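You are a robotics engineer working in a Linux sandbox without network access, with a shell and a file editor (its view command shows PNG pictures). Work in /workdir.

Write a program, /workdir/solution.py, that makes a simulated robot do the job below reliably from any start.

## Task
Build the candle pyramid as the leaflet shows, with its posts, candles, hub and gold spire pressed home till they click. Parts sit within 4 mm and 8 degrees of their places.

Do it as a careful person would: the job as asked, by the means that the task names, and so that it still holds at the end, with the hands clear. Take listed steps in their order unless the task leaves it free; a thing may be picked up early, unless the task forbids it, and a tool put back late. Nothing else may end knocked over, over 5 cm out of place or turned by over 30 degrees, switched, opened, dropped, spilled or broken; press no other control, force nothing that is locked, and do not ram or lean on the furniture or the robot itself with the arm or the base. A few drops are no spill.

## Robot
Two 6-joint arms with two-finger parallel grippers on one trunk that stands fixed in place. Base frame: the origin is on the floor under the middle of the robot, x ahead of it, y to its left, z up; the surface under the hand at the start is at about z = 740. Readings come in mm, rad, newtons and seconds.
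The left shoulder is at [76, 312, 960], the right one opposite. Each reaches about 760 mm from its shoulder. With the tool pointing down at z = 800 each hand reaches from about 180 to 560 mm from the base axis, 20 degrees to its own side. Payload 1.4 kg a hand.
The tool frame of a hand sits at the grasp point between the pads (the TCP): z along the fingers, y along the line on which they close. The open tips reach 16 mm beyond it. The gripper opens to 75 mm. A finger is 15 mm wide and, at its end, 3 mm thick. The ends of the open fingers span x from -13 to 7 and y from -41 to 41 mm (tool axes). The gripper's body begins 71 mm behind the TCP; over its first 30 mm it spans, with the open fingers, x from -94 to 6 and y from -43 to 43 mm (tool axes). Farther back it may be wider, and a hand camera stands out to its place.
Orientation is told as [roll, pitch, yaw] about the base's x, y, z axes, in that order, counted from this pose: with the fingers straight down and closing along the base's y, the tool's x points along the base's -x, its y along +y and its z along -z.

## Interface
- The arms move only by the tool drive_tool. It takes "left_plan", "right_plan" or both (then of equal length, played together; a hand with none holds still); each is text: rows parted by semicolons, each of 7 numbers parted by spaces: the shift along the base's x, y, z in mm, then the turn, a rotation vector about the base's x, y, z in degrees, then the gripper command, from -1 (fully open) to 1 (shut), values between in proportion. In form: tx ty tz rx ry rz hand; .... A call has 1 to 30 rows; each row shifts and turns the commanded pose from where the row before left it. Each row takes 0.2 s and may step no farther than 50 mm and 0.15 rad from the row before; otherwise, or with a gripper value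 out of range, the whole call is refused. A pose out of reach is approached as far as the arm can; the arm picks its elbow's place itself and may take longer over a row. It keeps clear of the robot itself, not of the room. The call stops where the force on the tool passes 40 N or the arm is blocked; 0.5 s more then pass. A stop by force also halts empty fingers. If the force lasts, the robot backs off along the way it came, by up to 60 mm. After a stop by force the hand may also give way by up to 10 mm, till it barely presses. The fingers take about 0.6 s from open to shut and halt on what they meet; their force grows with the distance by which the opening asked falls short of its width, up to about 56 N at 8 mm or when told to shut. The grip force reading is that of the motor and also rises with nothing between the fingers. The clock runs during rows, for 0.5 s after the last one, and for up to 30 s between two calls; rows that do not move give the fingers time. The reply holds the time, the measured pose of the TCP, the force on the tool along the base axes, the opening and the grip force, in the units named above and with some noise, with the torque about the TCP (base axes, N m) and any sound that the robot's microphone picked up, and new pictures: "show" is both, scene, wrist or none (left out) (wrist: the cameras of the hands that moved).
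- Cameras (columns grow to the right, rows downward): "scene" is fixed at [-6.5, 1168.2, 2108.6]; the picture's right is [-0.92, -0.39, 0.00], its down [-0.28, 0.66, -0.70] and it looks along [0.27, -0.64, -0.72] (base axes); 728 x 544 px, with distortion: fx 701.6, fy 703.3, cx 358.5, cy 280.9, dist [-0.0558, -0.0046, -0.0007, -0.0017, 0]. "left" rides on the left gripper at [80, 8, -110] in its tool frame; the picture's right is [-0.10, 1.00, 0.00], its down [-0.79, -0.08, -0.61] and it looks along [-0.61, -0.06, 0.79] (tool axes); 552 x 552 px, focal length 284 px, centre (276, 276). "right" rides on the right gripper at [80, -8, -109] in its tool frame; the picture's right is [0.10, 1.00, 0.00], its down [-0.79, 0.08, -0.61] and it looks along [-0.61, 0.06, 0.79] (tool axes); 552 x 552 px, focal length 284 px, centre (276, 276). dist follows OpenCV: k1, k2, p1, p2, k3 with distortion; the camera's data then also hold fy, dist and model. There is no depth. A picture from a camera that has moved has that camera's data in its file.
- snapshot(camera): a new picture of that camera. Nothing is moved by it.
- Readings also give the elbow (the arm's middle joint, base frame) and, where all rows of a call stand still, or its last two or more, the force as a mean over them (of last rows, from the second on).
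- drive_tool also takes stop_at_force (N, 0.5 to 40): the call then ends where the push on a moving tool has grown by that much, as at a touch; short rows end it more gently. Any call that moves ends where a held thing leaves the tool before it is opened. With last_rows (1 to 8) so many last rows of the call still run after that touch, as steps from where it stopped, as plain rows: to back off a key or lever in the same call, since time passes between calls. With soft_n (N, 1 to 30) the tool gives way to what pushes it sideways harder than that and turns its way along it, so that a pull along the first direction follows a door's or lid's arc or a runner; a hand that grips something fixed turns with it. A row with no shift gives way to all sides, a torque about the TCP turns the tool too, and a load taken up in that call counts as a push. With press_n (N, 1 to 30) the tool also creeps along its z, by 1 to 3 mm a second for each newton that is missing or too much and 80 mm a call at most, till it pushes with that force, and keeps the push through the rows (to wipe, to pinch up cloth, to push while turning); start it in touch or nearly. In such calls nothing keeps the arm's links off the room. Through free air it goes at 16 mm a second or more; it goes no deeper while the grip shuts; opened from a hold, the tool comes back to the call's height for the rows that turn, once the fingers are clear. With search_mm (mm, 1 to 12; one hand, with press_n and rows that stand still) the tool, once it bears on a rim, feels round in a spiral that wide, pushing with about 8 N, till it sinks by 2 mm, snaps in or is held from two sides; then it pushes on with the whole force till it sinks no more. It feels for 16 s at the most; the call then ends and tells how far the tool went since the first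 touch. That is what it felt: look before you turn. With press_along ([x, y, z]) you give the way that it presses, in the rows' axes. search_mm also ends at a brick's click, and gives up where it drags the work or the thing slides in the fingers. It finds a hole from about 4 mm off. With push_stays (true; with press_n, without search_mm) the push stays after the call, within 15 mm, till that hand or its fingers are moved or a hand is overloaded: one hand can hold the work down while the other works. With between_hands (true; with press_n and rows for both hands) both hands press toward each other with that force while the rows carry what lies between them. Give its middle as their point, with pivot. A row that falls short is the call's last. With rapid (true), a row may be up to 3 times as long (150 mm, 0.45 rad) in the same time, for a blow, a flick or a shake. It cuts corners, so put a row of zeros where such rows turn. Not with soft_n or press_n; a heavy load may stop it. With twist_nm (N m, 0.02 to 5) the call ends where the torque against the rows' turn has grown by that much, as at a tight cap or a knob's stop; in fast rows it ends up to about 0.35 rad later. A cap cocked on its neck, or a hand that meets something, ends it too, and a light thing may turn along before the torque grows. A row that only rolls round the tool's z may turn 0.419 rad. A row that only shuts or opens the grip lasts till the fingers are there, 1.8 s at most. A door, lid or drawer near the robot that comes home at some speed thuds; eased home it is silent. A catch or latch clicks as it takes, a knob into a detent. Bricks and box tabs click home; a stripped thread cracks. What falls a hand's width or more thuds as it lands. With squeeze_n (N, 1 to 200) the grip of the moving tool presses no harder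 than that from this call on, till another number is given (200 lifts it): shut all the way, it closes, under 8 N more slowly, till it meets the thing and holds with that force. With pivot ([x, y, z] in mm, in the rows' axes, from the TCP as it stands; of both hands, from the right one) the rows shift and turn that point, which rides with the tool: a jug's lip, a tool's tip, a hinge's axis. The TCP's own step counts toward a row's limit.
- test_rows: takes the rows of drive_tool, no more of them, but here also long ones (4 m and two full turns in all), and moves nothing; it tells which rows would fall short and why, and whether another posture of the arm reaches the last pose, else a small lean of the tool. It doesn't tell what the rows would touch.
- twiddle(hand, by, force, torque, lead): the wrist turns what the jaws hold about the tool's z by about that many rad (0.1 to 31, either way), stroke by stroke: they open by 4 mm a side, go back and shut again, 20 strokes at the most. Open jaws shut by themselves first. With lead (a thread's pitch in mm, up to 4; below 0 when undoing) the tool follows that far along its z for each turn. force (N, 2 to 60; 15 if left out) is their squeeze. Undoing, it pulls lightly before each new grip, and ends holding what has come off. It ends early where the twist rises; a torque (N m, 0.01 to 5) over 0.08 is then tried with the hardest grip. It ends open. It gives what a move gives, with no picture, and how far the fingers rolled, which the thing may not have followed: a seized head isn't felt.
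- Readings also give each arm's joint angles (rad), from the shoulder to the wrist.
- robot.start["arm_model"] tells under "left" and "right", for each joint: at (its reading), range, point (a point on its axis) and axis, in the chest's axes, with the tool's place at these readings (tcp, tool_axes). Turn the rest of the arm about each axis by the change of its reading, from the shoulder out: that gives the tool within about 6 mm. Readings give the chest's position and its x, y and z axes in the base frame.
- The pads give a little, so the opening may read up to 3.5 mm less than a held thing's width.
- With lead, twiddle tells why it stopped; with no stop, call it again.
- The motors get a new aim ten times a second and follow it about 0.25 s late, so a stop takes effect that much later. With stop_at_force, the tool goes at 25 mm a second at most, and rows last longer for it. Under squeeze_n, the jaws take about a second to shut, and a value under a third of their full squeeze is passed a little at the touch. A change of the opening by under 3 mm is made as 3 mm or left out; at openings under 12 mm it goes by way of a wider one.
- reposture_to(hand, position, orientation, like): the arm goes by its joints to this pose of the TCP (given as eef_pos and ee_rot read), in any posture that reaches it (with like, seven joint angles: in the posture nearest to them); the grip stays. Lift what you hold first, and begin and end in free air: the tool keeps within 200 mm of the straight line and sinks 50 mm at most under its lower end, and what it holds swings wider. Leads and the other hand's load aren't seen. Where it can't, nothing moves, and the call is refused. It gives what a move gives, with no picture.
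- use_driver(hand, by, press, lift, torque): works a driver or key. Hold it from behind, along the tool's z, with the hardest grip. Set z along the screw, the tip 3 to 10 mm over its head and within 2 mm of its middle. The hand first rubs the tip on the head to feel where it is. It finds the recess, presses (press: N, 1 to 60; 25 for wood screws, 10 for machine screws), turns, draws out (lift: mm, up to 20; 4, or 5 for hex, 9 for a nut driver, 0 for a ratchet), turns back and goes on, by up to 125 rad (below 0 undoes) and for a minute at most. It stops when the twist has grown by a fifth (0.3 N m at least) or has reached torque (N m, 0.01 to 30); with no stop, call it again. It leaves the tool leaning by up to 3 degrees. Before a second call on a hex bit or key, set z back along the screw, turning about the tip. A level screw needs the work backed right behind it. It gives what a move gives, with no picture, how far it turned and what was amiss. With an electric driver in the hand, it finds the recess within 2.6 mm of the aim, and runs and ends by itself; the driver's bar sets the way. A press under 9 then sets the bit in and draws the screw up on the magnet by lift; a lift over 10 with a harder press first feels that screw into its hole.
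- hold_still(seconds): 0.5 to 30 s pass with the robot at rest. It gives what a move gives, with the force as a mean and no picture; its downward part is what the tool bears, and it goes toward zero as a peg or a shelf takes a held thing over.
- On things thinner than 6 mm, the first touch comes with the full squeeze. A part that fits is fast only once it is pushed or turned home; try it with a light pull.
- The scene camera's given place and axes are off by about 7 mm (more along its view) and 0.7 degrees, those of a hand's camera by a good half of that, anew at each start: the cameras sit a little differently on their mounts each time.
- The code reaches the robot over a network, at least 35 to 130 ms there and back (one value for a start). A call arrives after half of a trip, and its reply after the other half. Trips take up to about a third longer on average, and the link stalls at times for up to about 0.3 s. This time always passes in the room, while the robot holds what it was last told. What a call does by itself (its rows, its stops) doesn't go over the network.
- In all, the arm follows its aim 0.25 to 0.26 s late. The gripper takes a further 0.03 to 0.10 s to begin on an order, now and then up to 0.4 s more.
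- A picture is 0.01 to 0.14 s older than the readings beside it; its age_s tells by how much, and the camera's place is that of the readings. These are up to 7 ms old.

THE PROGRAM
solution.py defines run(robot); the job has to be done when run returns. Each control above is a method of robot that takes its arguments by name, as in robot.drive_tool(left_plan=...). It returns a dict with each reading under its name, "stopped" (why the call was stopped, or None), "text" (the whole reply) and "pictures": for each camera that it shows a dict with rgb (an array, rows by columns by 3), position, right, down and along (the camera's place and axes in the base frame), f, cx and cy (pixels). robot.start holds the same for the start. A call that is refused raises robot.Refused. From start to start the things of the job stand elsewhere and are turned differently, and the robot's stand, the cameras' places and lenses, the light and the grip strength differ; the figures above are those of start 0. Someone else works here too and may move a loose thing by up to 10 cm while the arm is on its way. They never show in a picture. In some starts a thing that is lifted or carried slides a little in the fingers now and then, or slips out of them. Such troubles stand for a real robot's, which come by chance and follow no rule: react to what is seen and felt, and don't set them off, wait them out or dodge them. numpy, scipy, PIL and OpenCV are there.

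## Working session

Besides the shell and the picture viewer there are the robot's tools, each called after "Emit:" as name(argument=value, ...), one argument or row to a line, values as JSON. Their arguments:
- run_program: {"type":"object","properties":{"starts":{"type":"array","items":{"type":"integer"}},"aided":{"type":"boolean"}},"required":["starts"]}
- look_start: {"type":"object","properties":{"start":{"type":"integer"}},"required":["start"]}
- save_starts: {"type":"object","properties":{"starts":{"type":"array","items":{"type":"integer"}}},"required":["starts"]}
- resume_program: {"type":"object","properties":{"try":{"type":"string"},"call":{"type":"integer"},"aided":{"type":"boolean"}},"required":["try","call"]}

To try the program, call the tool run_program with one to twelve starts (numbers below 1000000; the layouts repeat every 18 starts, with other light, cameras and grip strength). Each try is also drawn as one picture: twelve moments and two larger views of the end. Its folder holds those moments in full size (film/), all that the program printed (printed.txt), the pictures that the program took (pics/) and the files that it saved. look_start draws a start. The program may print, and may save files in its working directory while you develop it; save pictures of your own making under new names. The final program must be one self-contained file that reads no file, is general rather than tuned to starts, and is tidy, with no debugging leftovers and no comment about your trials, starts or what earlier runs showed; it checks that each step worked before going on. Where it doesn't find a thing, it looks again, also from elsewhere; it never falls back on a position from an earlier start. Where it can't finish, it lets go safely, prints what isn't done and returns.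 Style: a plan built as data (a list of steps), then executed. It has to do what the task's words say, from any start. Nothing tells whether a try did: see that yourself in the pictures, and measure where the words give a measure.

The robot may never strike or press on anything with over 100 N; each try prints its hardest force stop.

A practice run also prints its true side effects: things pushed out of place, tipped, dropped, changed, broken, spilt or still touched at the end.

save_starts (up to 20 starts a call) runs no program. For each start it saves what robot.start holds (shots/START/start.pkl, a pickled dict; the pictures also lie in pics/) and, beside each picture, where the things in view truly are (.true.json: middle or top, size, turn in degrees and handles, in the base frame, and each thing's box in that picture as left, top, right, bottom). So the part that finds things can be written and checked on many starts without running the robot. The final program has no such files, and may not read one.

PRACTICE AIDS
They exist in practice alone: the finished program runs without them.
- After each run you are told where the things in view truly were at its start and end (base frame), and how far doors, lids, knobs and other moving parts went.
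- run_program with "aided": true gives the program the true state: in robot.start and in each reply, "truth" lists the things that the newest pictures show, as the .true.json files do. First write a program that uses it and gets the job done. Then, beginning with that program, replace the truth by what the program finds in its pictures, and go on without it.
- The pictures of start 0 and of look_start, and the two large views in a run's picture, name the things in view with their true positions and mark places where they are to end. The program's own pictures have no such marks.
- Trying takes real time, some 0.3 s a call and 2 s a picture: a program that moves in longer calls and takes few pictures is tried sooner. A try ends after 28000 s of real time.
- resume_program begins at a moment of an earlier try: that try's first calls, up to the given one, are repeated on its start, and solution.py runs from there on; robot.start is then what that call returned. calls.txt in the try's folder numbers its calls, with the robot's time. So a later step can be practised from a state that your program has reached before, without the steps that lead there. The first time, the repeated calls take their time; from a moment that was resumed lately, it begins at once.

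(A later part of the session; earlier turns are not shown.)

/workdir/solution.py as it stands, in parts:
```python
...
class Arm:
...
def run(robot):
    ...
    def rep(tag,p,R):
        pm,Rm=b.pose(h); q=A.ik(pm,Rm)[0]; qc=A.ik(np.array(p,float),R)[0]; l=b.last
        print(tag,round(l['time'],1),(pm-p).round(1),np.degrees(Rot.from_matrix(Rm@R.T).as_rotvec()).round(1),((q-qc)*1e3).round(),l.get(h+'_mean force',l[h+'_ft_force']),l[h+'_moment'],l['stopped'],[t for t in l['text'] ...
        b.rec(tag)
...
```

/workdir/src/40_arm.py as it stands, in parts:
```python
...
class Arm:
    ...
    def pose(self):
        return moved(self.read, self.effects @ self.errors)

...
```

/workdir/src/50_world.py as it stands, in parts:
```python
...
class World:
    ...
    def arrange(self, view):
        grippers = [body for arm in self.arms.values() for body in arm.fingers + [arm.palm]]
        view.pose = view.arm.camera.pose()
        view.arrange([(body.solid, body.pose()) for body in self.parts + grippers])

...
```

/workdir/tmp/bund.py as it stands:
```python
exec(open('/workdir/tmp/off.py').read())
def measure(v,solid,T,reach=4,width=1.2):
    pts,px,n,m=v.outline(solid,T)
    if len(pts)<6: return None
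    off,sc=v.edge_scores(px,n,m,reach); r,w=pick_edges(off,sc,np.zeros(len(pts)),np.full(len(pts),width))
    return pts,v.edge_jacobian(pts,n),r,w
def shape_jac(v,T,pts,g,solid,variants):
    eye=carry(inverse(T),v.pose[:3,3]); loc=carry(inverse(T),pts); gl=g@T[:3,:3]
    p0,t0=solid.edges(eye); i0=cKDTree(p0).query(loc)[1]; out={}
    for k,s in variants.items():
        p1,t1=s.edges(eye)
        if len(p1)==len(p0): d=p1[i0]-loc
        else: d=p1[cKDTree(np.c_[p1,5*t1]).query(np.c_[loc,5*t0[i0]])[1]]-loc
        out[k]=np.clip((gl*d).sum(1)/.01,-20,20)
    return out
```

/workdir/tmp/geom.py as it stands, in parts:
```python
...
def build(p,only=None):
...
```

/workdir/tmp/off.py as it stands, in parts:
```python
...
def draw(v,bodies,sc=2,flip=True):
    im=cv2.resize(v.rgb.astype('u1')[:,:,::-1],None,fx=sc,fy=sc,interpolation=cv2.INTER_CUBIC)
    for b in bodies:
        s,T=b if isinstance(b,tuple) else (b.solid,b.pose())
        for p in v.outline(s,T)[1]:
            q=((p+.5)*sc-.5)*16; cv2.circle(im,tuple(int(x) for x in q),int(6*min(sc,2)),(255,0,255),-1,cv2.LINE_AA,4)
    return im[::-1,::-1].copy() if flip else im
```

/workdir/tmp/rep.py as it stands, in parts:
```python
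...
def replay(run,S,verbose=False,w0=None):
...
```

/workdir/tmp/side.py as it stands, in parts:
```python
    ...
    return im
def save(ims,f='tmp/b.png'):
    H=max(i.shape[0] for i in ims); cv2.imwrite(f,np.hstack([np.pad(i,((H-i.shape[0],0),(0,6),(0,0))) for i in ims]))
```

```bash
cd /workdir && cat tmp/geom.py tmp/off.py tmp/P.json tmp/rep.py tmp/base.py
```

```text
# parametrised geometry for the offline fit
P0=dict(
 bT=18,bH=66,bHr=4.1,bC=88,bF=17.5,bFh=1.2,bCr=10.5,bCh=13,bWr=8,bWh=3,bPr=3,
 tD=8,tS=9,tS1=52,tS2=58,tR=5.7,tR1=150,tT=4,tP=30,tPr=2.5,tPh=16,
 pL=12,pTr=3.8,pA=9,pA1=16,pB1=23,pB=6.7,pC1=55,pC=7.5,pD1=98,pD=6.5,pE1=108,pE=8,pE2=126,pU=3,
 cR=7,c1=57,c2=64,c2r=3,
 fP=10,f0=12,f0r=12,f1=25,f1a=7,f1r=10,f2=38,f2a=5,f2r=7.5,f3r=.6,
 mP=10,m0=12,m0r=7,m1=29,m1r=5.5,m2=34,m2r=11.3,m3=39,m3r=6.5,
 sR=7.5,s1=11,s2=16,s2r=4.5,s3=22,s3r=7,s4=26,s4r=7.5,s5=31,s5r=5.5,s6=35,s6r=2.5,s7=48,s7r=.8,
 hR=28,hH=24,hPr=3,hS0=13,hS1=25,hSw=2.7,
 kN=22,kX=72,kW=12.5,kT=79,kTw=5.5,kHr=3.7,kCr=7,
 rX0=-30,rX1=30,rY=140,rH=20,qX0=-50,qX1=50,qY=82,qH=20,
 vX0=-9,vX1=14,vW=4.5,vH=18,vT=6,vTw=2.2,vL=16,vA=-35,vB=8,vZ=9,vb0=13,vw0=7,vb1=70,vw1=20,vb2=83,vw2=6,vt=1.2)
def build(p,only=None):
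    g=type('g',(),p); S={}
    def want(n): return only is None or n in only
    if want('base'):
        s=Solid().prism(WALNUT,ring(115,6),0,g.bT)
        for c in ring(g.bH,3): s.hole(g.bHr,g.bT,c)
        for c in ring(g.bC,3,np.pi/3): s.lathe(BRASS,[(g.bT,g.bF),(g.bT+g.bFh,g.bF),(g.bT+g.bFh,g.bCr),(g.bT+g.bCh,g.bCr)],c)
        s.lathe(BRASS,[(g.bT,g.bWr),(g.bT+g.bWh,g.bWr)]).lathe(STEEL,[(g.bT+g.bWh,g.bPr),(62,g.bPr),(64,g.bPr-1.5)])
        S['base']=s
    if want('turntable'):
        s=Solid().lathe(WHITE,[(0,46),(g.tD,46)]).lathe(MAPLE,[(g.tD,g.tS),(g.tS1,g.tS),(g.tS2,g.tR),(g.tR1,g.tR),(g.tR1,g.tT),(161,g.tT),(162,g.tT-1)])
        for c in ring(g.tP,3,np.pi/3): s.lathe(MAPLE,[(g.tD,g.tPr),(g.tPh-1,g.tPr),(g.tPh,g.tPr-1)],c)
        S['turntable']=s
    if want('post'): S['post']=Solid().lathe(MAPLE,[(-g.pL,g.pTr-1),(1-g.pL,g.pTr),(0,g.pTr),(0,g.pA),(g.pA1,g.pA),(g.pB1,g.pB),(g.pC1,g.pC),(g.pD1,g.pD),(g.pE1,g.pE),(g.pE2,g.pE),(g.pE2,g.pU),(146-g.pL,g.pU),(147-g.pL,g.pU-1)])
    if want('candle'): S['candle']=Solid().lathe(RED,[(0,g.cR),(g.c1,g.cR),(g.c2,g.c2r)])
    if want('fir'): S['fir']=Solid().lathe(MAPLE,[(0,g.fP),(g.f0,g.fP)]).lathe(GREEN,[(g.f0,g.f0r),(g.f1,g.f1a),(g.f1,g.f1r),(g.f2,g.f2a),(g.f2,g.f2r),(54,g.f3r)])
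    if want('toadstool'): S['toadstool']=Solid().lathe(MAPLE,[(0,g.mP),(g.m0,g.mP)]).lathe(WHITE,[(g.m0,g.m0r),(g.m1,g.m1r)]).lathe(RED,[(g.m1,12.5),(g.m2,g.m2r),(g.m3,g.m3r),(41,1)])
    if want('spire'): S['spire']=Solid().lathe(BRASS,[(0,g.sR),(g.s1,g.sR),(g.s2,g.s2r),(g.s3,g.s3r),(g.s4,g.s4r),(g.s5,g.s5r),(g.s6,g.s6r),(g.s7,g.s7r)])
    if want('hub'):
        s=Solid().lathe(RED,[(0,g.hR),(g.hH,g.hR)]).lathe(MAPLE,[(g.hH,g.hPr),(31,g.hPr),(32,g.hPr-1)])
        for k in range(6): s.block(HOLE,(g.hS0,g.hS1),(-g.hSw,g.hSw),(g.hH-.1,g.hH+.05),at(0,0,0,k*np.pi/3))
        S['hub']=s
    if want('crown'):
        s=Solid(); n=(g.kN/2,g.kN*.866)
        for k in range(3): s.prism(WALNUT,[(0,0),(n[0],-n[1]),(g.kX,-g.kW),(g.kT,-g.kTw),(g.kT,g.kTw),(g.kX,g.kW),n],0,10,at(0,0,0,k*2*np.pi/3))
        for c in ring(66,3): s.hole(g.kHr,10,c)
        s.hole(g.kCr,10); S['crown']=s
    if want('vane rack'): S['vane rack']=Solid().block(CHERRY,(g.rX0,g.rX1),(-g.rY,g.rY),(0,g.rH))
    if want('post rack'): S['post rack']=Solid().block(CHERRY,(g.qX0,g.qX1),(-g.qY,g.qY),(0,g.qH))
    if want('vane'):
        s=Solid().block(MAPLE,(g.vX0,g.vX1),(-g.vW,g.vW),(0,g.vH)).block(MAPLE,(-g.vT,g.vT),(-g.vTw,g.vTw),(-g.vL,0))
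        s.prism(MAPLE,[(g.vb0,-g.vw0),(g.vb1,-g.vw1),(g.vb2,-g.vw2),(g.vb2,g.vw2),(g.vb1,g.vw1),(g.vb0,g.vw0)],-g.vt,g.vt,pose((0,0,g.vZ),turn([0,-g.vB*DEG,0])@turn([-g.vA*DEG,0,0])))
        S['vane']=s
    return {k:v.done() for k,v in S.items()}
P0.update(gz0=16,gz1=4,gz2=-12,gz3=-32,gz4=-48,ga0=-4,ga1=-10,ga2=-19,ga3=-33,ga4=-52,gb0=5,gb1=6.5,gb2=6.5,gb3=6.5,gb4=6.5,gt0=2,gt1=4.5,gt2=8.5,gt3=15,gt4=20,gi1=0.1,gi2=.5,gi3=1,gi4=1.5)
def fingers(p):
    out=[]
    for sg in (1,-1):
        secs=[(p['gz%d'%k],p['ga%d'%k],p['gb%d'%k],p.get('gi%d'%k,0),p['gt%d'%k]) for k in range(5)]+[(-60,-94,7,2,24),(-68,-94,7,2,24)]
        secs=[np.array([(a,sg*i,z),(b,sg*i,z),(b,sg*t,z),(a,sg*min(t,i+max(2,(t-i)*(.6 if z>-50 else 1))),z)]) for z,a,b,i,t in secs]
        s=Solid()
        for k,(u,v) in enumerate(zip(secs,secs[1:])):
            (s.slab(GRIPPER,u,v) if k<3 else s.piece(GRIPPER,np.vstack([u,v])))
        out.append(s.done(4))
    return out
def palm():
    return Solid().block(GRIPPER,(-80,7),(-43,43),(-88,-62)).lathe(GRIPPER,[(-200,30),(-88,30)],(-44,0)).done(6)
import pickle,sys,time,os,json
for f in ('src/00_head.py','src/10_solid.py','tmp/geom.py','src/30_view.py','src/40_arm.py','src/50_world.py','src/55_find.py'): exec(compile(open('/workdir/'+f).read(),f,'exec'))
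np.set_printoptions(linewidth=220,suppress=True)
def cm(*comps):
    return [(np.float32(w/np.prod(s)/15.7),np.float32(m),np.float32(np.diag(1/np.array(s)))) for w,m,s in comps]
COLOUR_MODEL={ROOM:cm((1,(.05,.1,0),(.25,.3,.7))),CLOTH:cm((1,(0,0,-.1),(.04,.05,.35)),(.15,(.2,.2,0),(.35,.35,.7))),WALNUT:cm((1,(.38,.3,-.55),(.12,.12,.4))),CHERRY:cm((1,(.55,.5,-.35),(.15,.18,.4))),
 MAPLE:cm((1,(.2,.38,.05),(.07,.14,.35))),BRASS:cm((1,(.35,1,-.3),(.15,.35,.5))),RED:cm((1,(1.1,.1,-.7),(.3,.15,.4))),GREEN:cm((1,(-.5,.45,-.9),(.2,.2,.4))),
 WHITE:cm((1,(.08,.07,.4),(.04,.06,.2))),HOLE:cm((1,(.3,.15,-1.7),(.3,.2,.4))),STEEL:cm((1,(.15,.1,-.1),(.15,.15,.6))),GRIPPER:cm((1,(.04,0,-.9),(.06,.06,.45)))}
if os.path.exists('/workdir/tmp/colours.pkl'): COLOUR_MODEL.update(pickle.load(open('/workdir/tmp/colours.pkl','rb')))
if os.path.exists('/workdir/tmp/P.json'): P0.update(json.load(open('/workdir/tmp/P.json')))
FINGERS=fingers(P0); PALM=palm()
def tool_of(l,h):
    r,p,y=l[h+'_ee_rot']; return tool_at(l[h+'_eef_pos'],p,y,r)
def draw(v,bodies,sc=2,flip=True):
    im=cv2.resize(v.rgb.astype('u1')[:,:,::-1],None,fx=sc,fy=sc,interpolation=cv2.INTER_CUBIC)
    for b in bodies:
        s,T=b if isinstance(b,tuple) else (b.solid,b.pose())
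        for p in v.outline(s,T)[1]:
            q=((p+.5)*sc-.5)*16; cv2.circle(im,tuple(int(x) for x in q),int(6*min(sc,2)),(255,0,255),-1,cv2.LINE_AA,4)
    return im[::-1,::-1].copy() if flip else im
{"bT": 18.93236152756841, "bH": 66.35405011870378, "bHr": 4.0582791701597944, "bC": 88.07355153843422, "bF": 16.043018260583793, "bFh": 2.3994487797081545, "bCr": 10.294073853424397, "bCh": 13.444037654544655, "bWr": 8.007580150619745, "bWh": 2.2833946096181457, "bPr": 2.291347671139174, "tD": 7.389607570671238, "tS": 8.91608835311104, "tS1": 51.44382468388497, "tS2": 57.66839294600913, "tR": 6.021692435610626, "tR1": 149.52385652063418, "tT": 3.8172086450711538, "tP": 31.053007522190313, "tPr": 2.337969702997108, "tPh": 14.468448215963578, "pL": 12, "pTr": 3.8, "pA": 8.99506367455652, "pA1": 14.590528259882273, "pB1": 21.020711207131026, "pB": 6.235313072705881, "pC1": 49.604111764884, "pC": 7.588864521880049, "pD1": 96.6730861616101, "pD": 6.029750227429869, "pE1": 106.65161013784365, "pE": 7.290922225144379, "pE2": 124.25002392940745, "pU": 2.9747543196128756, "cR": 6.784841087242286, "c1": 63.655661839836554, "c2": 69.90921338413833, "c2r": 2.931436355697613, "fP": 10.123359103096607, "f0": 9.76229470669744, "f0r": 11.910699851201295, "f1": 22.817792999922574, "f1a": 7.091225888422418, "f1r": 10.071076654752604, "f2": 35.84788542931416, "f2a": 5.018235101910291, "f2r": 7.693553399974507, "f3r": 0.6553216766830837, "mP": 10.150619269356579, "m0": 9.364309781256418, "m0r": 7.020141253709182, "m1": 27.513176325162718, "m1r": 5.548147602130593, "m2": 32.317537139360994, "m2r": 11.339279656326953, "m3": 37.990487624723634, "m3r": 7.124358359962378, "sR": 7.68580101244749, "s1": 10.417086539080145, "s2": 15.120062552686825, "s2r": 4.508065976983572, "s3": 21.910613532524668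, "s3r": 7.55777021574155, "s4": 27.466731441158892, "s4r": 7.914301796197912, "s5": 32.30960264875916, "s5r": 5.077048142124044, "s6": 34.32786264619481, "s6r": 2.906087929574315, "s7": 48.994645153360274, "s7r": 0.9506123135945045, "hR": 28.638843038002214, "hH": 23.473794048172838, "hPr": 2.8624979729977635, "hS0": 14.716959074744677, "hS1": 25.015263381199354, "hSw": 2.6778171857096305, "kN": 23.359390738855037, "kX": 69.66989374994738, "kW": 11.69070651917726, "kT": 78.17201263590083, "kTw": 5.459409803598389, "kHr": 3.865051794916511, "kCr": 7.362867946214278, "rX0": -22.25980470868343, "rX1": 46.70441281873776, "rY": 137.88812658100156, "rH": 21.453954341939724, "qX0": -51.986013313635546, "qX1": 51.83630848810668, "qY": 79.97792313398132, "qH": 17.851901857172837, "vX0": -10, "vX1": 12.783412476867708, "vW": 5, "vH": 16.5, "vT": 6, "vTw": 2.2, "vL": 16, "vA": -33.626793578533345, "vB": 0, "vZ": 10.772285131554925, "vb0": 8.9086656113891, "vw0": 5.218659946757557, "vb1": 70.62073199966312, "vw1": 21.243381302133372, "vb2": 81.99225673170886, "vw2": 12.104551042969906, "vt": 0.8878729532970668, "gz0": 16, "gz1": 4, "gz2": -12, "gz3": -32, "gz4": -48, "ga0": -3.7360811686538558, "ga1": -14.840171004401286, "ga2": -29.20049139729615, "ga3": -46.73935526051414, "ga4": -52, "gb0": 6.51862207679372, "gb1": 6.510972616774348, "gb2": 7.009602456542677, "gb3": 7.0282046831663845, "gb4": 6.5, "gt0": 2.8360517098092326, "gt1": 4.945369099551902, "gt2": 7.524985267420633, "gt3": 15.967059189779452, "gt4": 20, "gi1": -0.08526054818091679, "gi2": 0.7985528375219911, "gi3": 1.9480102088175921, "gi4": 1.5}exec(open('/workdir/tmp/bund.py').read())
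NAMES={'pyramid base':'base','turntable':'turntable','little fir':'fir','little toadstool':'toadstool','crown plate':'crown','fan vane':'vane','turned post':'post','red candle':'candle'}
EXTRA={2:((507,-469),(606,-396)),6:((509,-484),(507,-424)),8:((572,-499),(638,-452))}
def truths(L):
    T={}
    for l in L:
        for t in l.get('truth',[]):
            if t['name'] in NAMES and not any(k[0]==t['name'] and np.hypot(*np.subtract(k[1][:2],t['centre'][:2]))<15 for k in T): T[t['name'],tuple(t['centre'])]=t
    return list(T.values())
def setup(L,S,start):
    w=World(L[0]); T=truths(L); w.prior={}
    def mk(n,P,sp,parent=None):
        b=w.add(Body(S[n],name=n)); w.put(b,parent,P,sp); w.parts.append(b); w.prior[b]=(P,sp); return b
    for t in T:
        n=NAMES[t['name']]; x,y,z=t['centre']; yaw=t['yaw']*DEG
        if n=='vane': mk(n,at(x,y,740+P0['rH'],yaw)@at(-36.5,-.7,0),spread(1,1.5,.3,1))
        elif n=='crown': mk(n,at(x,y,740,yaw+90*DEG)@at(-18,0,0),spread(.7,.05,.05,.5))
        else: mk(n,at(x,y,{'post':748+P0['pL'],'candle':746}.get(n,740),yaw+90*DEG),spread(.3,.05 if n not in('post','candle') else .3,.05 if n not in('post','candle') else .3,.3))
    V=[b.pose() for b in w.parts if b.name=='vane']; Q=[b.pose() for b in w.parts if b.name in('post','candle')]
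    if len(V)==6: mk('vane rack',at(*np.mean(V,0)[:2,3],740,heading(V[0])),spread(.5,.05,.05,.3))
    if not any(b.name=='candle' for b in w.parts): return w
    C=max([b.pose() for b in w.parts if b.name=='candle'],key=lambda T:T[1,3])@at(30,-55,-6)
    mk('post rack',C,spread(.4,.05,.05,.3))
    if len(Q)<6:
        for n,x,z in (('post',30,8+P0['pL']),('candle',-30,6)):
            for y in (0,-55):
                P=C@at(x,y,z)
                if min(np.linalg.norm((P-q)[:2,3]) for q in Q)>10: mk(n,P,spread(.7,.3))
    if start in EXTRA:
        mk('hub',at(*EXTRA[start][0],740),spread(6,.05,.05,20)); mk('spire',at(*EXTRA[start][1],740),spread(6,.05,.05,.1))
    return w
def replay(run,S,verbose=False,w0=None):
    L=pickle.load(open(f'/workdir/runs/{run}/log.pkl','rb')) if run[0]!='s' else [pickle.load(open(f'/workdir/shots/{run[5:]}/start.pkl','rb'))]; w=setup(L,S,int(run.split('start')[1])); out=[]
    if w0 is not None:
        for h in HANDS: w.arms[h].errors=w0.arms[h].errors*(np.arange(len(ARM_ERRORS))>5)
        for b,b0 in zip(w.bodies,w0.bodies): b.local=b0.local
        for h in HANDS: s=w.arms[h].states; w.covariance[s.start+6:s.stop,s.start+6:s.stop]*=.05
    for i,l in enumerate(L):
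        if 'left_eef_pos' not in l: continue
        w.take(l)
        for h in HANDS:
            if h not in l['pictures']: continue
            a=w.arms[h]; v=View(l['pictures'][h]); v.arm=a
            if i==0: w.fit(v,a.fingers)
            sv=w.save(); t0=time.time(); q=w.fit(v,w.parts)
            good=[b for b in q if q[b][0]>.3]
            if len(good)<len(q): w.restore(sv); w.fit(v,good)
            if verbose: print(i,h,' '.join('%s %.2f/%d'%(b.name[:6],*q[b]) for b in q),round(time.time()-t0,1))
            out.append((i,v,v.pose.copy(),[b for b in q if q[b][0]>.2],[(b.solid,b.pose()) for ar in w.arms.values() for b in ar.fingers+[ar.palm]]))
    return w,out
def show(w,o,sc=1.5):
    i,v,T,bs,gr=o; v.pose=T; v.arrange([(b.solid,b.pose()) for b in w.parts]+gr); im=draw(v,w.parts,sc); cv2.putText(im,str(i),(4,int(260*sc)),0,.6,(0,255,255),2); return im[int(240*sc):]
import numpy as np, pickle, time, os, cv2
from scipy.spatial.transform import Rotation as Rot
R0=np.diag([-1.,1,-1])
def rv(w): return cv2.Rodrigues(np.asarray(w,float))[0]
def rot(r,p,y): return Rot.from_euler('xyz',[r,p,y],degrees=True).as_matrix()@R0
class B:
    def __init__(s,robot):
        s.r=robot; s.last=robot.start; s.g={'left':-1,'right':-1}; s.log=[dict(robot.start)]
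        s.cmd={h:s.pose(h) for h in s.g}
    def pose(s,h):
        return np.array(s.last[h+'_eef_pos']),Rot.from_euler('xyz',s.last[h+'_ee_rot']).as_matrix()@R0
    def rec(s,tag=None):
        d=dict(s.last); d['cmd']=dict(s.cmd); d['tag']=tag; s.log.append(d)
    def go(s,h,p,R,show=None,step=35,pad=0,tag=None,**kw):
        p0,Rr=s.cmd[h]
        d=np.array(p)-p0; w=Rot.from_matrix(R@Rr.T).as_rotvec()
        n=int(max(np.linalg.norm(d)/step,np.linalg.norm(w)/0.13))+1
        row=' '.join('%.4f'%v for v in [*(d/n),*np.degrees(w/n),s.g[h]])
        kw[h+'_plan']=';'.join([row]*n+['0 0 0 0 0 0 %.3f'%s.g[h]]*pad)
        if show: kw['show']=show
        t=time.time()
        s.last=s.r.drive_tool(**kw); s.cmd[h]=(np.array(p,float),R)
        pm,Rm=s.pose(h)
        print(h,np.round(p,1),'err',(pm-p).round(1),np.degrees(Rot.from_matrix(Rm@R.T).as_rotvec()).round(1),s.last['stopped'],s.last[h+'_ft_force'],round(time.time()-t,2),'SHORT' if 'out of reach' in s.last['text'] else '')
        s.rec(tag)
    def save(s): pickle.dump(s.log,open('log.pkl','wb'))
class Arm:
    def __init__(s,m,chest=(0,0,960)):
        k=[0,1,3,4,5,6]
        s.at=np.array(m['at'])[k]; s.rng=np.array(m['range'])[k]; s.pt=np.array(m['point'])[k]+chest
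        s.ax=np.array(m['axis'])[k]; s.ax/=np.linalg.norm(s.ax,axis=1)[:,None]
        s.tcp=np.array(m['tcp'])+chest; s.R=Rot.from_matrix(np.array(m['tool_axes']).T).as_matrix()
    def fk(s,q,full=False):
        R=np.eye(3);t=np.zeros(3);P=[];A=[]
        for i in range(6):
            P.append(R@s.pt[i]+t);A.append(R@s.ax[i])
            Ri=rv(s.ax[i]*(q[i]-s.at[i])); t=t+R@(s.pt[i]-Ri@s.pt[i]); R=R@Ri
        p=R@s.tcp+t
        if full:
            P=np.array(P);A=np.array(A)
            return p,R@s.R,np.vstack([np.cross(A,p-P).T,A.T]),P,A
        return p,R@s.R
    def ik(s,p,R,q=None):
        q=s.at.copy() if q is None else q.copy()
        for it in range(60):
            pp,RR,J,_,_=s.fk(q,True)
            e=np.r_[p-pp,200*cv2.Rodrigues(R@RR.T)[0].ravel()]
            if np.linalg.norm(e)<.01:break
            J[3:]*=200
            d=np.linalg.solve(J.T@J+25*np.eye(6),J.T@e); d*=min(1,.4/np.abs(d).max()); q=q+d
            q[2]=np.clip(q[2],0.0,3.0)
        return q,np.linalg.norm(e),min((q-s.rng[:,0]).min(),(s.rng[:,1]-q).min())
    def ok(s,p,R):
        q,e,m=s.ik(np.array(p,float),R); return e<.5 and m>.06
def view(h,t,dist,elev,az,off,roll=0):
    e,a=np.radians([elev,az]); c=np.array(t)-dist*np.array([np.cos(e)*np.cos(a),np.cos(e)*np.sin(a),-np.sin(e)])
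    R=rot(roll,-(52.3-(elev-off)),az)
    return c-R@[80,8 if h=='left' else -8,-110],R,c
import builtins
_f=open('out.txt','w')
def print(*a): builtins.print(*a,file=_f,flush=True)
```

View /workdir/start0/pics/000_scene.png

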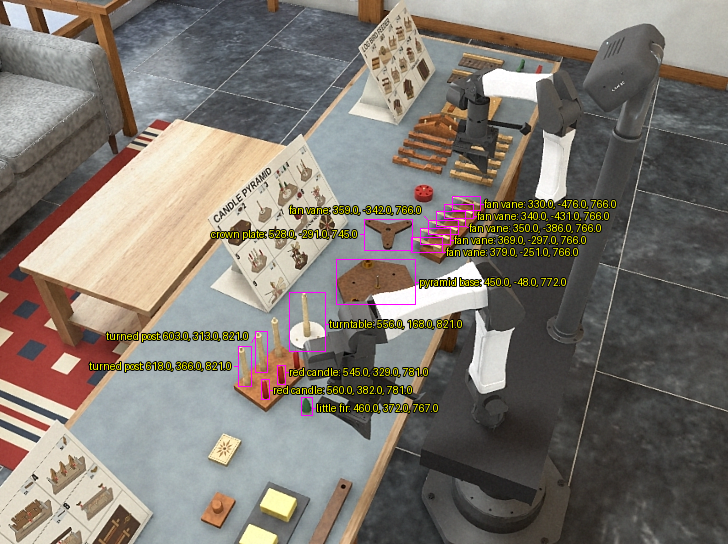

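```bash
cd /workdir && cat tmp/u4.py tmp/u5.py tmp/bund.py tmp/mg.py; ls tmp/006_start6 runs/006_start6 | head -50; ls shots/0 shots/0/pics; cat shots/0/pics/*scene*.true.json | head -c 1500
```

```text
exec(open('tmp/rep.py').read())
PRE={'b':'base','t':'turntable','p':'post','c':'candle','f':'fir','m':'toadstool','s':'spire','h':'hub','k':'crown','r':'vane rack','q':'post rack','v':'vane'}
FIX=set('pL pTr vT vTw vL'.split())
keys=[k for k in P0 if k[0] in PRE and k not in FIX]; P1=dict(P0); n=len(keys)
RUNS=['006_start6','006_start8','005_start2','005_start6','005_start8']+sys.argv[2:]; W={}
for it in range(int(sys.argv[1])):
    S=build(P0); var={}
    for k in keys: var.setdefault(PRE[k[0]],{})[k]=build({**P0,k:P0[k]+.01},[PRE[k[0]]])[PRE[k[0]]]
    A=np.eye(n)/2.**2; b=np.zeros(n); R={}; outs={}; back=[]
    for run in RUNS:
        w,out=replay(run,S,w0=W.get(run)); W[run]=w; outs[run]=out; m=n+6*len(w.parts)
        N=np.zeros((m,m)); y=np.zeros(m)
        for j,bd in enumerate(w.parts):
            P,sp=w.prior[bd]; sl=slice(n+6*j,n+6*j+6); N[sl,sl]+=np.diag(1/sp**2); y[sl]+=gap_between(bd.pose(),P)/sp**2
        for i,v,T,bs,gr in out:
            if i>=95 or not bs: continue
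            v.pose=T; v.arrange([(x.solid,x.pose()) for x in w.parts]+gr); rows=[]
            for bd in bs:
                big=bd.name in('vane rack','post rack') and it<4
                o=measure(v,bd.solid,bd.pose(),16 if big else 8,6 if big else 2.5 if it<3 else 1.2)
                if o is None: continue
                pts,g,r,ww=o; J=np.zeros((len(r),m+6)); j=w.parts.index(bd)
                for k,c in shape_jac(v,bd.pose(),pts,g,bd.solid,var[bd.name]).items(): J[:,keys.index(k)]=c
                J[:,n+6*j:n+6*j+6]=np.c_[g,np.cross(pts-bd.pose()[:3,3],g)]; J[:,m:]=-np.c_[g,np.cross(pts-T[:3,3],g)]
                rows.append((J,r,ww)); R.setdefault(bd.name,[]).append((np.sqrt((ww*r*r).sum()/ww.sum()),ww.mean()))
            if not rows: continue
            J,r,ww=[np.concatenate(c) for c in zip(*rows)]; ww=ww/1.**2
            M=J.T@(J*ww[:,None]); z=J.T@(ww*r); M[m:,m:]+=np.diag(1/spread(1,.25)**2); K=M[:m,m:]@np.linalg.inv(M[m:,m:])
            N+=M[:m,:m]-K@M[m:,:m]; y+=z[:m]-K@z[m:]
        K=N[:n,n:]@np.linalg.inv(N[n:,n:]); A+=N[:n,:n]-K@N[n:,:n]; b+=y[:n]-K@y[n:]; back.append((w,N,y))
    d=np.linalg.solve(A,b)
    for w,N,y in back:
        e=np.linalg.solve(N[n:,n:],y[n:]-N[n:,:n]@d).reshape(-1,6)
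        for bd,x in zip(w.parts,e): bd.local=moved(bd.local,x)
    for k,x in zip(keys,d): P0[k]+=x
    print(it,' '.join('%s %.2f/%.2f'%(k[:6],*np.median(x,0)) for k,x in R.items()),flush=True)
sd=np.sqrt(np.diag(np.linalg.inv(A)))
print(' '.join('%s=%.1f%s'%(k,P0[k],'?' if s>.4 else '') for k,s in zip(keys,sd))); json.dump(P0,open('tmp/P.json','w'))
pickle.dump({r:([(b.name,b.pose()) for b in W[r].parts],[(i,v.arm.name,T,[W[r].parts.index(b) for b in bs],v.cloth) for i,v,T,bs,gr in outs[r]]) for r in RUNS},open('tmp/bundle.pkl','wb'))
for r in RUNS[:2]: print([(b.name,(b.pose()[:3,3]-W[r].prior[b][0][:3,3]).round(1).tolist(),(gap_between(W[r].prior[b][0],b.pose())[3:]/DEG).round(1).tolist()) for b in W[r].parts if b.name in('vane','crown','turntable')])
ims=[show(W['006_start6'],o) for o in outs['006_start6'] if o[0] in (32,47,68,71,77,89)]+[show(W['006_start8'],o) for o in outs['006_start8'] if o[0] in (71,74)]
cv2.imwrite('tmp/a.png',np.vstack([np.hstack(ims[k:k+2]) for k in (0,2,4,6)]))
exec(open('tmp/rep.py').read())
S=build(P0); D={m:{} for m in range(12)}; rng=np.random.default_rng(0)
for run in ['start%d'%k for k in range(18)]+['006_start6','006_start8','005_start2','005_start1','005_start15']:
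    w,out=replay(run,S); st=run.split('start')[1]
    for i,v,T,bs,gr in out[::1 if len(out)<60 else 3]:
        if i>=95: continue
        v.pose=T; v.arrange([(b.solid,b.pose()) for b in w.parts]+gr); px=np.mgrid[0:552:2,0:552:2].T.astype(float)
        dm=[v.cast(r.reshape(-1,2)) for r in np.array_split(px,8)]; lab=np.hstack([x[1] for x in dm]).reshape(276,276); dep=np.hstack([x[0] for x in dm]).reshape(276,276)
        v.arrange([(b.solid,b.pose()) for b in bs]); lab2=np.hstack([v.cast(r.reshape(-1,2))[1] for r in np.array_split(px,8)]).reshape(276,276)
        col=colour_space(v.rgb[::2,::2],v.cloth)
        for m in range(12):
            k=cv2.erode(np.uint8((lab==m)&((lab2==m)|(m in(ROOM,CLOTH,GRIPPER)))),np.ones((2,2) if m in(HOLE,STEEL) else (3,3),'u1'))>0
            if m!=GRIPPER: k[290//2:]&=(abs(np.arange(276)-138)<25)[None]&(np.arange(145,276)<190)[:,None]
            c=col[k]
            if len(c): D[m].setdefault(st+v.arm.name,[]).append(c[rng.choice(len(c),min(len(c),300),replace=False)])
X={}
for m in D:
    xs=[np.vstack(v) for v in D[m].values()]; X[m]=np.vstack([x[rng.choice(len(x),min(len(x),500),replace=False)] for x in xs]); print(m,len(xs),len(X[m]),np.percentile(X[m],[5,50,95],axis=0).T.round(2).tolist())
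pickle.dump(X,open('tmp/coldata.pkl','wb'))
im=np.full((600,1600,3),255,'u1'); cols=[(200,200,200),(200,150,100),(30,50,100),(30,100,220),(100,200,220),(0,200,200),(0,0,255),(0,150,0),(255,0,255),(0,0,0),(255,0,0),(90,90,90)]
for m in range(1,12):
    for x in X[m][::max(1,len(X[m])//2500)]:
        cv2.circle(im,(int(250+x[0]*250),int(480-x[1]*250)),1,cols[m],-1); cv2.circle(im,(int(1000+(x[0]+x[1])*200),int(150-x[2]*190)),1,cols[m],-1)
cv2.imwrite('tmp/a.png',im)
exec(open('/workdir/tmp/off.py').read())
def measure(v,solid,T,reach=4,width=1.2):
    pts,px,n,m=v.outline(solid,T)
    if len(pts)<6: return None
    off,sc=v.edge_scores(px,n,m,reach); r,w=pick_edges(off,sc,np.zeros(len(pts)),np.full(len(pts),width))
    return pts,v.edge_jacobian(pts,n),r,w
def shape_jac(v,T,pts,g,solid,variants):
    eye=carry(inverse(T),v.pose[:3,3]); loc=carry(inverse(T),pts); gl=g@T[:3,:3]
    p0,t0=solid.edges(eye); i0=cKDTree(p0).query(loc)[1]; out={}
    for k,s in variants.items():
        p1,t1=s.edges(eye)
        if len(p1)==len(p0): d=p1[i0]-loc
        else: d=p1[cKDTree(np.c_[p1,5*t1]).query(np.c_[loc,5*t0[i0]])[1]]-loc
        out[k]=np.clip((gl*d).sum(1)/.01,-20,20)
    return out
import sys,cv2,numpy as np
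# usage: mg.py out cols scale [crop=x0,y0,x1,y1] [flip] files...
out,cols,sc=sys.argv[1],int(sys.argv[2]),float(sys.argv[3]); a=sys.argv[4:]
crop=None;flip=False
if a[0].startswith('crop='): crop=[int(v) for v in a[0][5:].split(',')]; a=a[1:]
if a[0]=='flip': flip=True;a=a[1:]
ims=[]
for f in a:
    im=cv2.imread(f)
    if crop: im=im[crop[1]:crop[3],crop[0]:crop[2]]
    if flip: im=im[::-1,::-1]
    im=cv2.resize(im,None,fx=sc,fy=sc,interpolation=cv2.INTER_CUBIC if sc>1 else cv2.INTER_AREA)
    cv2.putText(im,f.split('/')[-1][:-4],(4,16),0,.55,(0,255,255),1,cv2.LINE_AA); ims.append(im)
H=max(i.shape[0] for i in ims);W=max(i.shape[1] for i in ims)
ims=[np.pad(i,((0,H-i.shape[0]),(0,W-i.shape[1]),(0,0))) for i in ims]
while len(ims)%cols: ims.append(ims[0]*0)
cv2.imwrite(out,np.vstack([np.hstack(ims[i:i+cols]) for i in range(0,len(ims),cols)]))
runs/006_start6:
calls.txt
film
film.png
log.pkl
out.txt
pics
printed.txt
solution.py

tmp/006_start6:
100l.png
100r.png
101l.png
101r.png
102l.png
102r.png
103l.png
103r.png
11l.png
14l.png
17l.png
20l.png
23l.png
26l.png
29l.png
32l.png
35l.png
38l.png
41l.png
44l.png
47l.png
50l.png
53l.png
56r.png
59r.png
5l.png
62r.png
65r.png
68r.png
71r.png
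74r.png
77r.png
80r.png
83r.png
86r.png
89r.png
8l.png
92r.png
95r.png
shots/0:
pics
start.pkl

shots/0/pics:
000_left.json
000_left.png
000_left.true.json
000_right.json
000_right.png
000_right.true.json
000_scene.json
000_scene.png
000_scene.true.json
{"time_s": 0.0, "things": [{"name": "pyramid base", "centre": [450.0, -48.0, 772.0], "size": [199.0, 230.0, 64.0], "yaw": -81.0, "tilt": 0, "foot_top_z": [740.0, 804.0], "box": [336, 259, 415, 304]}, {"name": "turntable", "centre": [556.0, 168.0, 821.0], "size": [92.0, 92.0, 162.0], "yaw": -92.0, "tilt": 0, "foot_top_z": [740.0, 902.0], "box": [289, 292, 325, 351]}, {"name": "little fir", "centre": [460.0, 372.0, 767.0], "size": [24.0, 24.0, 54.0], "yaw": -86.0, "tilt": 0, "foot_top_z": [740.0, 794.0], "box": [301, 397, 312, 415]}, {"name": "little fir", "centre": [355.0, 236.0, 767.0], "size": [24.0, 24.0, 54.0], "yaw": -115.0, "tilt": 0, "foot_top_z": [740.0, 794.0]}, {"name": "little toadstool", "centre": [438.0, 124.0, 760.0], "size": [25.0, 25.0, 41.0], "yaw": -92.0, "tilt": 0, "foot_top_z": [740.0, 781.0]}, {"name": "crown plate", "centre": [528.0, -291.0, 745.0], "size": [142.0, 124.0, 10.0], "yaw": -100.0, "tilt": 0, "foot_top_z": [740.0, 750.0], "box": [364, 219, 412, 250]}, {"name": "fan vane", "centre": [379.0, -251.0, 766.0], "size": [91.0, 36.0, 40.0], "yaw": -12.0, "tilt": 3, "foot_top_z": [744.0, 789.0], "box": [411, 237, 442, 252]}, {"name": "fan vane", "centre": [369.0, -297.0, 766.0], "size": [91.0, 36.0, 40.0], "yaw": -12.0, "tilt": 3, "foot_top_z": [744.0, 788.0], "box": [420, 228, 450, 244]}, {"name": "fan vane", "centre": [359.0, -342.0, 766.0], "size": [91.0, 36.0, 40.0], "yaw": -12.0, "tilt": 3, "foot_top_z": [744.0, 788.0], "box": [428, 220, 458, 234]
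```

```bash
cd /workdir && python tmp/mg.py tmp/a.png 3 1.0 flip tmp/006_start6/{32l,47l,68r,71r,77r,89r}.png
```

```text
(no output)
```

View /workdir/tmp/a.png

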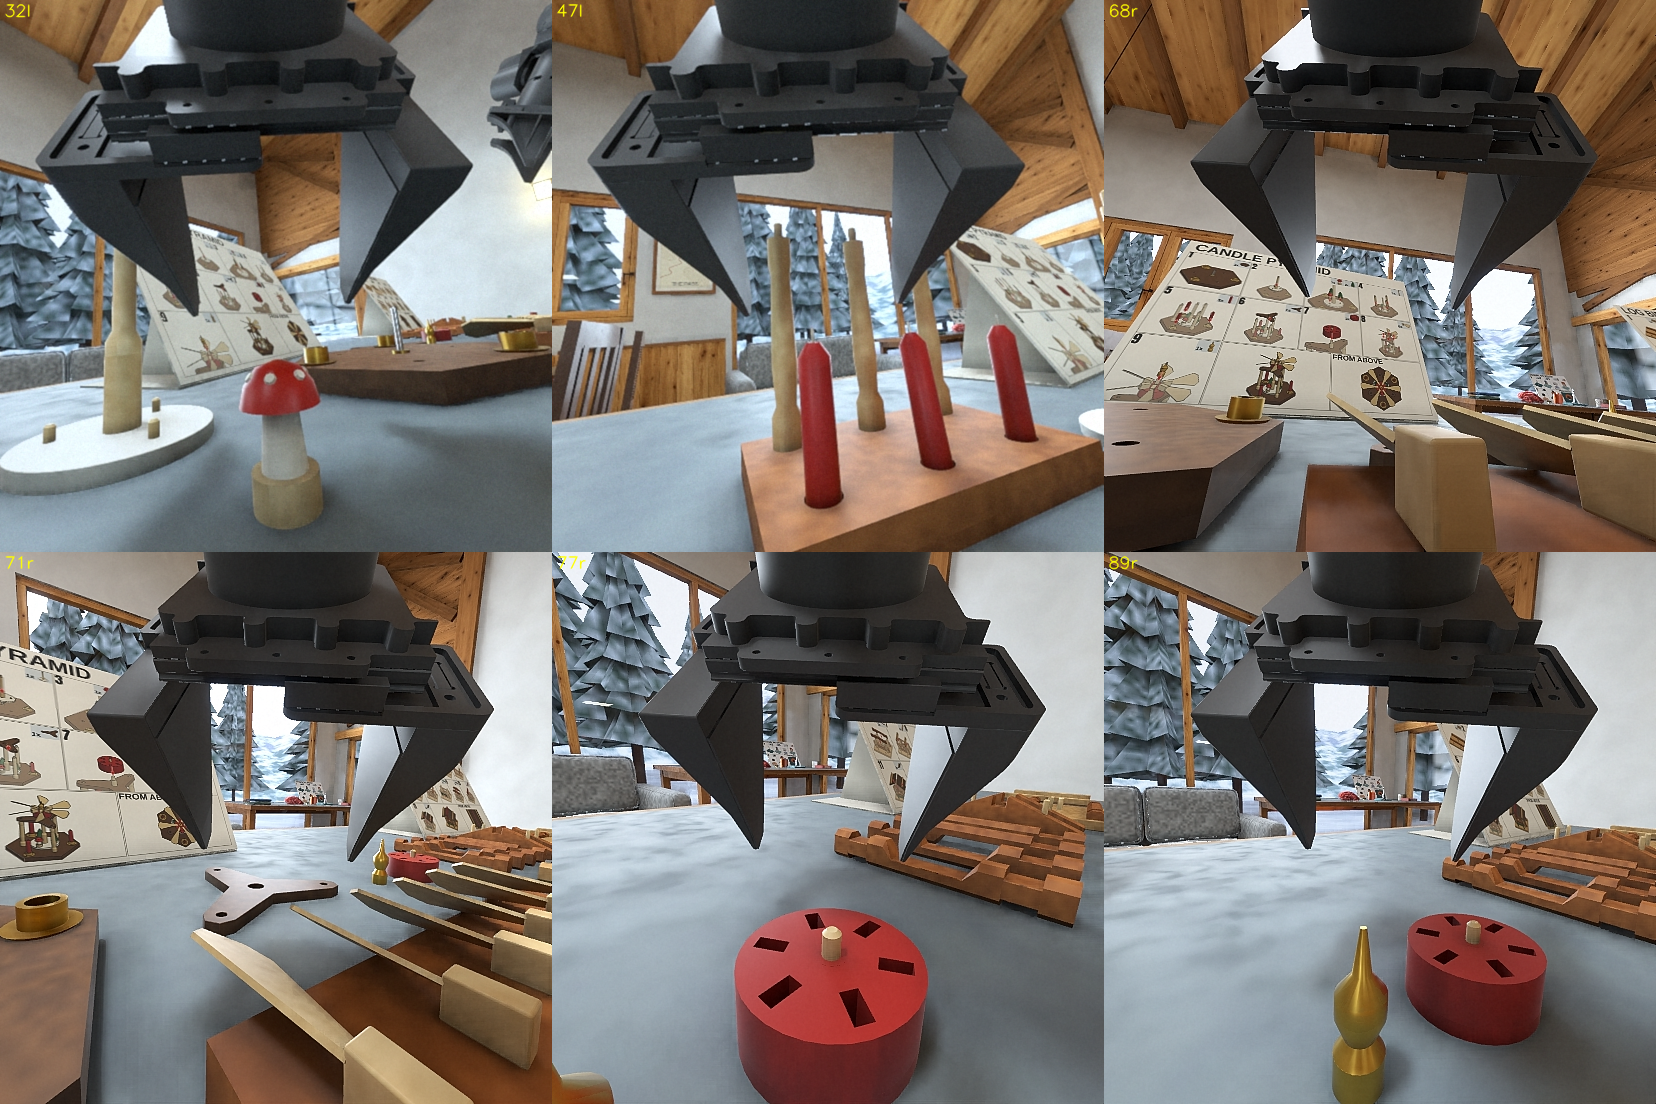

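```bash
cd /workdir && export OMP_NUM_THREADS=1 && python - <<'E'
s=open('tmp/rep.py').read()
s=s.replace("else [pickle.load(open(f'/workdir/shots/{run[5:]}/start.pkl','rb'))];","else [shot(run[5:])];")
s=s.replace("def truths(L):","""def shot(k):
    d=pickle.load(open(f'/workdir/shots/{k}/start.pkl','rb')); d['truth']=[t for c in ('scene','left','right') for t in json.load(open(f'/workdir/shots/{k}/pics/000_{c}.true.json'))['things']]; return d
def truths(L):""")
open('tmp/rep.py','w').write(s)
E
(time python tmp/u5.py) 2>&1 | tail -20 & 
cat > tmp/u6.py <<'E'
exec(open('tmp/rep.py').read())
S=build(P0)
w,out=replay('006_start6',S)
ims=[]
for o in out:
    if o[0] in (68,71,74,65):
        i,v,T,bs,gr=o; v.pose=T; v.arrange([(b.solid,b.pose()) for b in w.parts]+gr); ims.append(draw(v,w.parts,2)[560:])
cv2.imwrite('tmp/b.png',np.vstack([np.hstack(ims[:2]),np.hstack(ims[2:])]))
E
python tmp/u6.py; wait
```

```text
0 36 12800 [[-0.01, 0.06, 0.3], [-0.02, 0.03, 0.32], [-1.04, -0.25, 0.28]]
1 36 12800 [[-0.02, 0.0, 0.07], [-0.02, 0.0, 0.06], [-0.46, -0.01, 0.13]]
2 35 11622 [[0.25, 0.33, 0.4], [0.16, 0.25, 0.34], [-1.38, -0.43, -0.21]]
3 35 12123 [[0.39, 0.46, 0.57], [0.29, 0.4, 0.59], [-1.21, -0.3, -0.09]]
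4 34 10097 [[0.09, 0.19, 0.35], [0.22, 0.31, 0.45], [-0.63, 0.08, 0.33]]
5 29 6483 [[0.16, 0.43, 0.75], [0.42, 0.96, 1.72], [-1.69, -0.77, 0.17]]
6 25 6310 [[0.54, 1.13, 1.32], [0.03, 0.12, 0.3], [-1.37, -0.94, -0.09]]
7 24 4133 [[-0.5, -0.42, -0.34], [0.38, 0.48, 0.58], [-1.21, -0.89, -0.58]]
8 23 6643 [[0.04, 0.07, 0.11], [0.01, 0.05, 0.1], [-0.33, 0.39, 0.47]]
9 26 2672 [[0.01, 0.49, 1.59], [-0.01, 0.21, 0.57], [-2.51, -1.84, -0.54]]
10 19 2322 [[0.07, 0.31, 0.47], [0.03, 0.26, 0.6], [-1.16, -0.72, 0.19]]
11 36 12800 [[0.02, 0.08, 0.2], [-0.0, 0.05, 0.16], [-1.45, -0.92, 0.23]]

real	0m39.380s
user	0m38.733s
sys	0m0.564s
```

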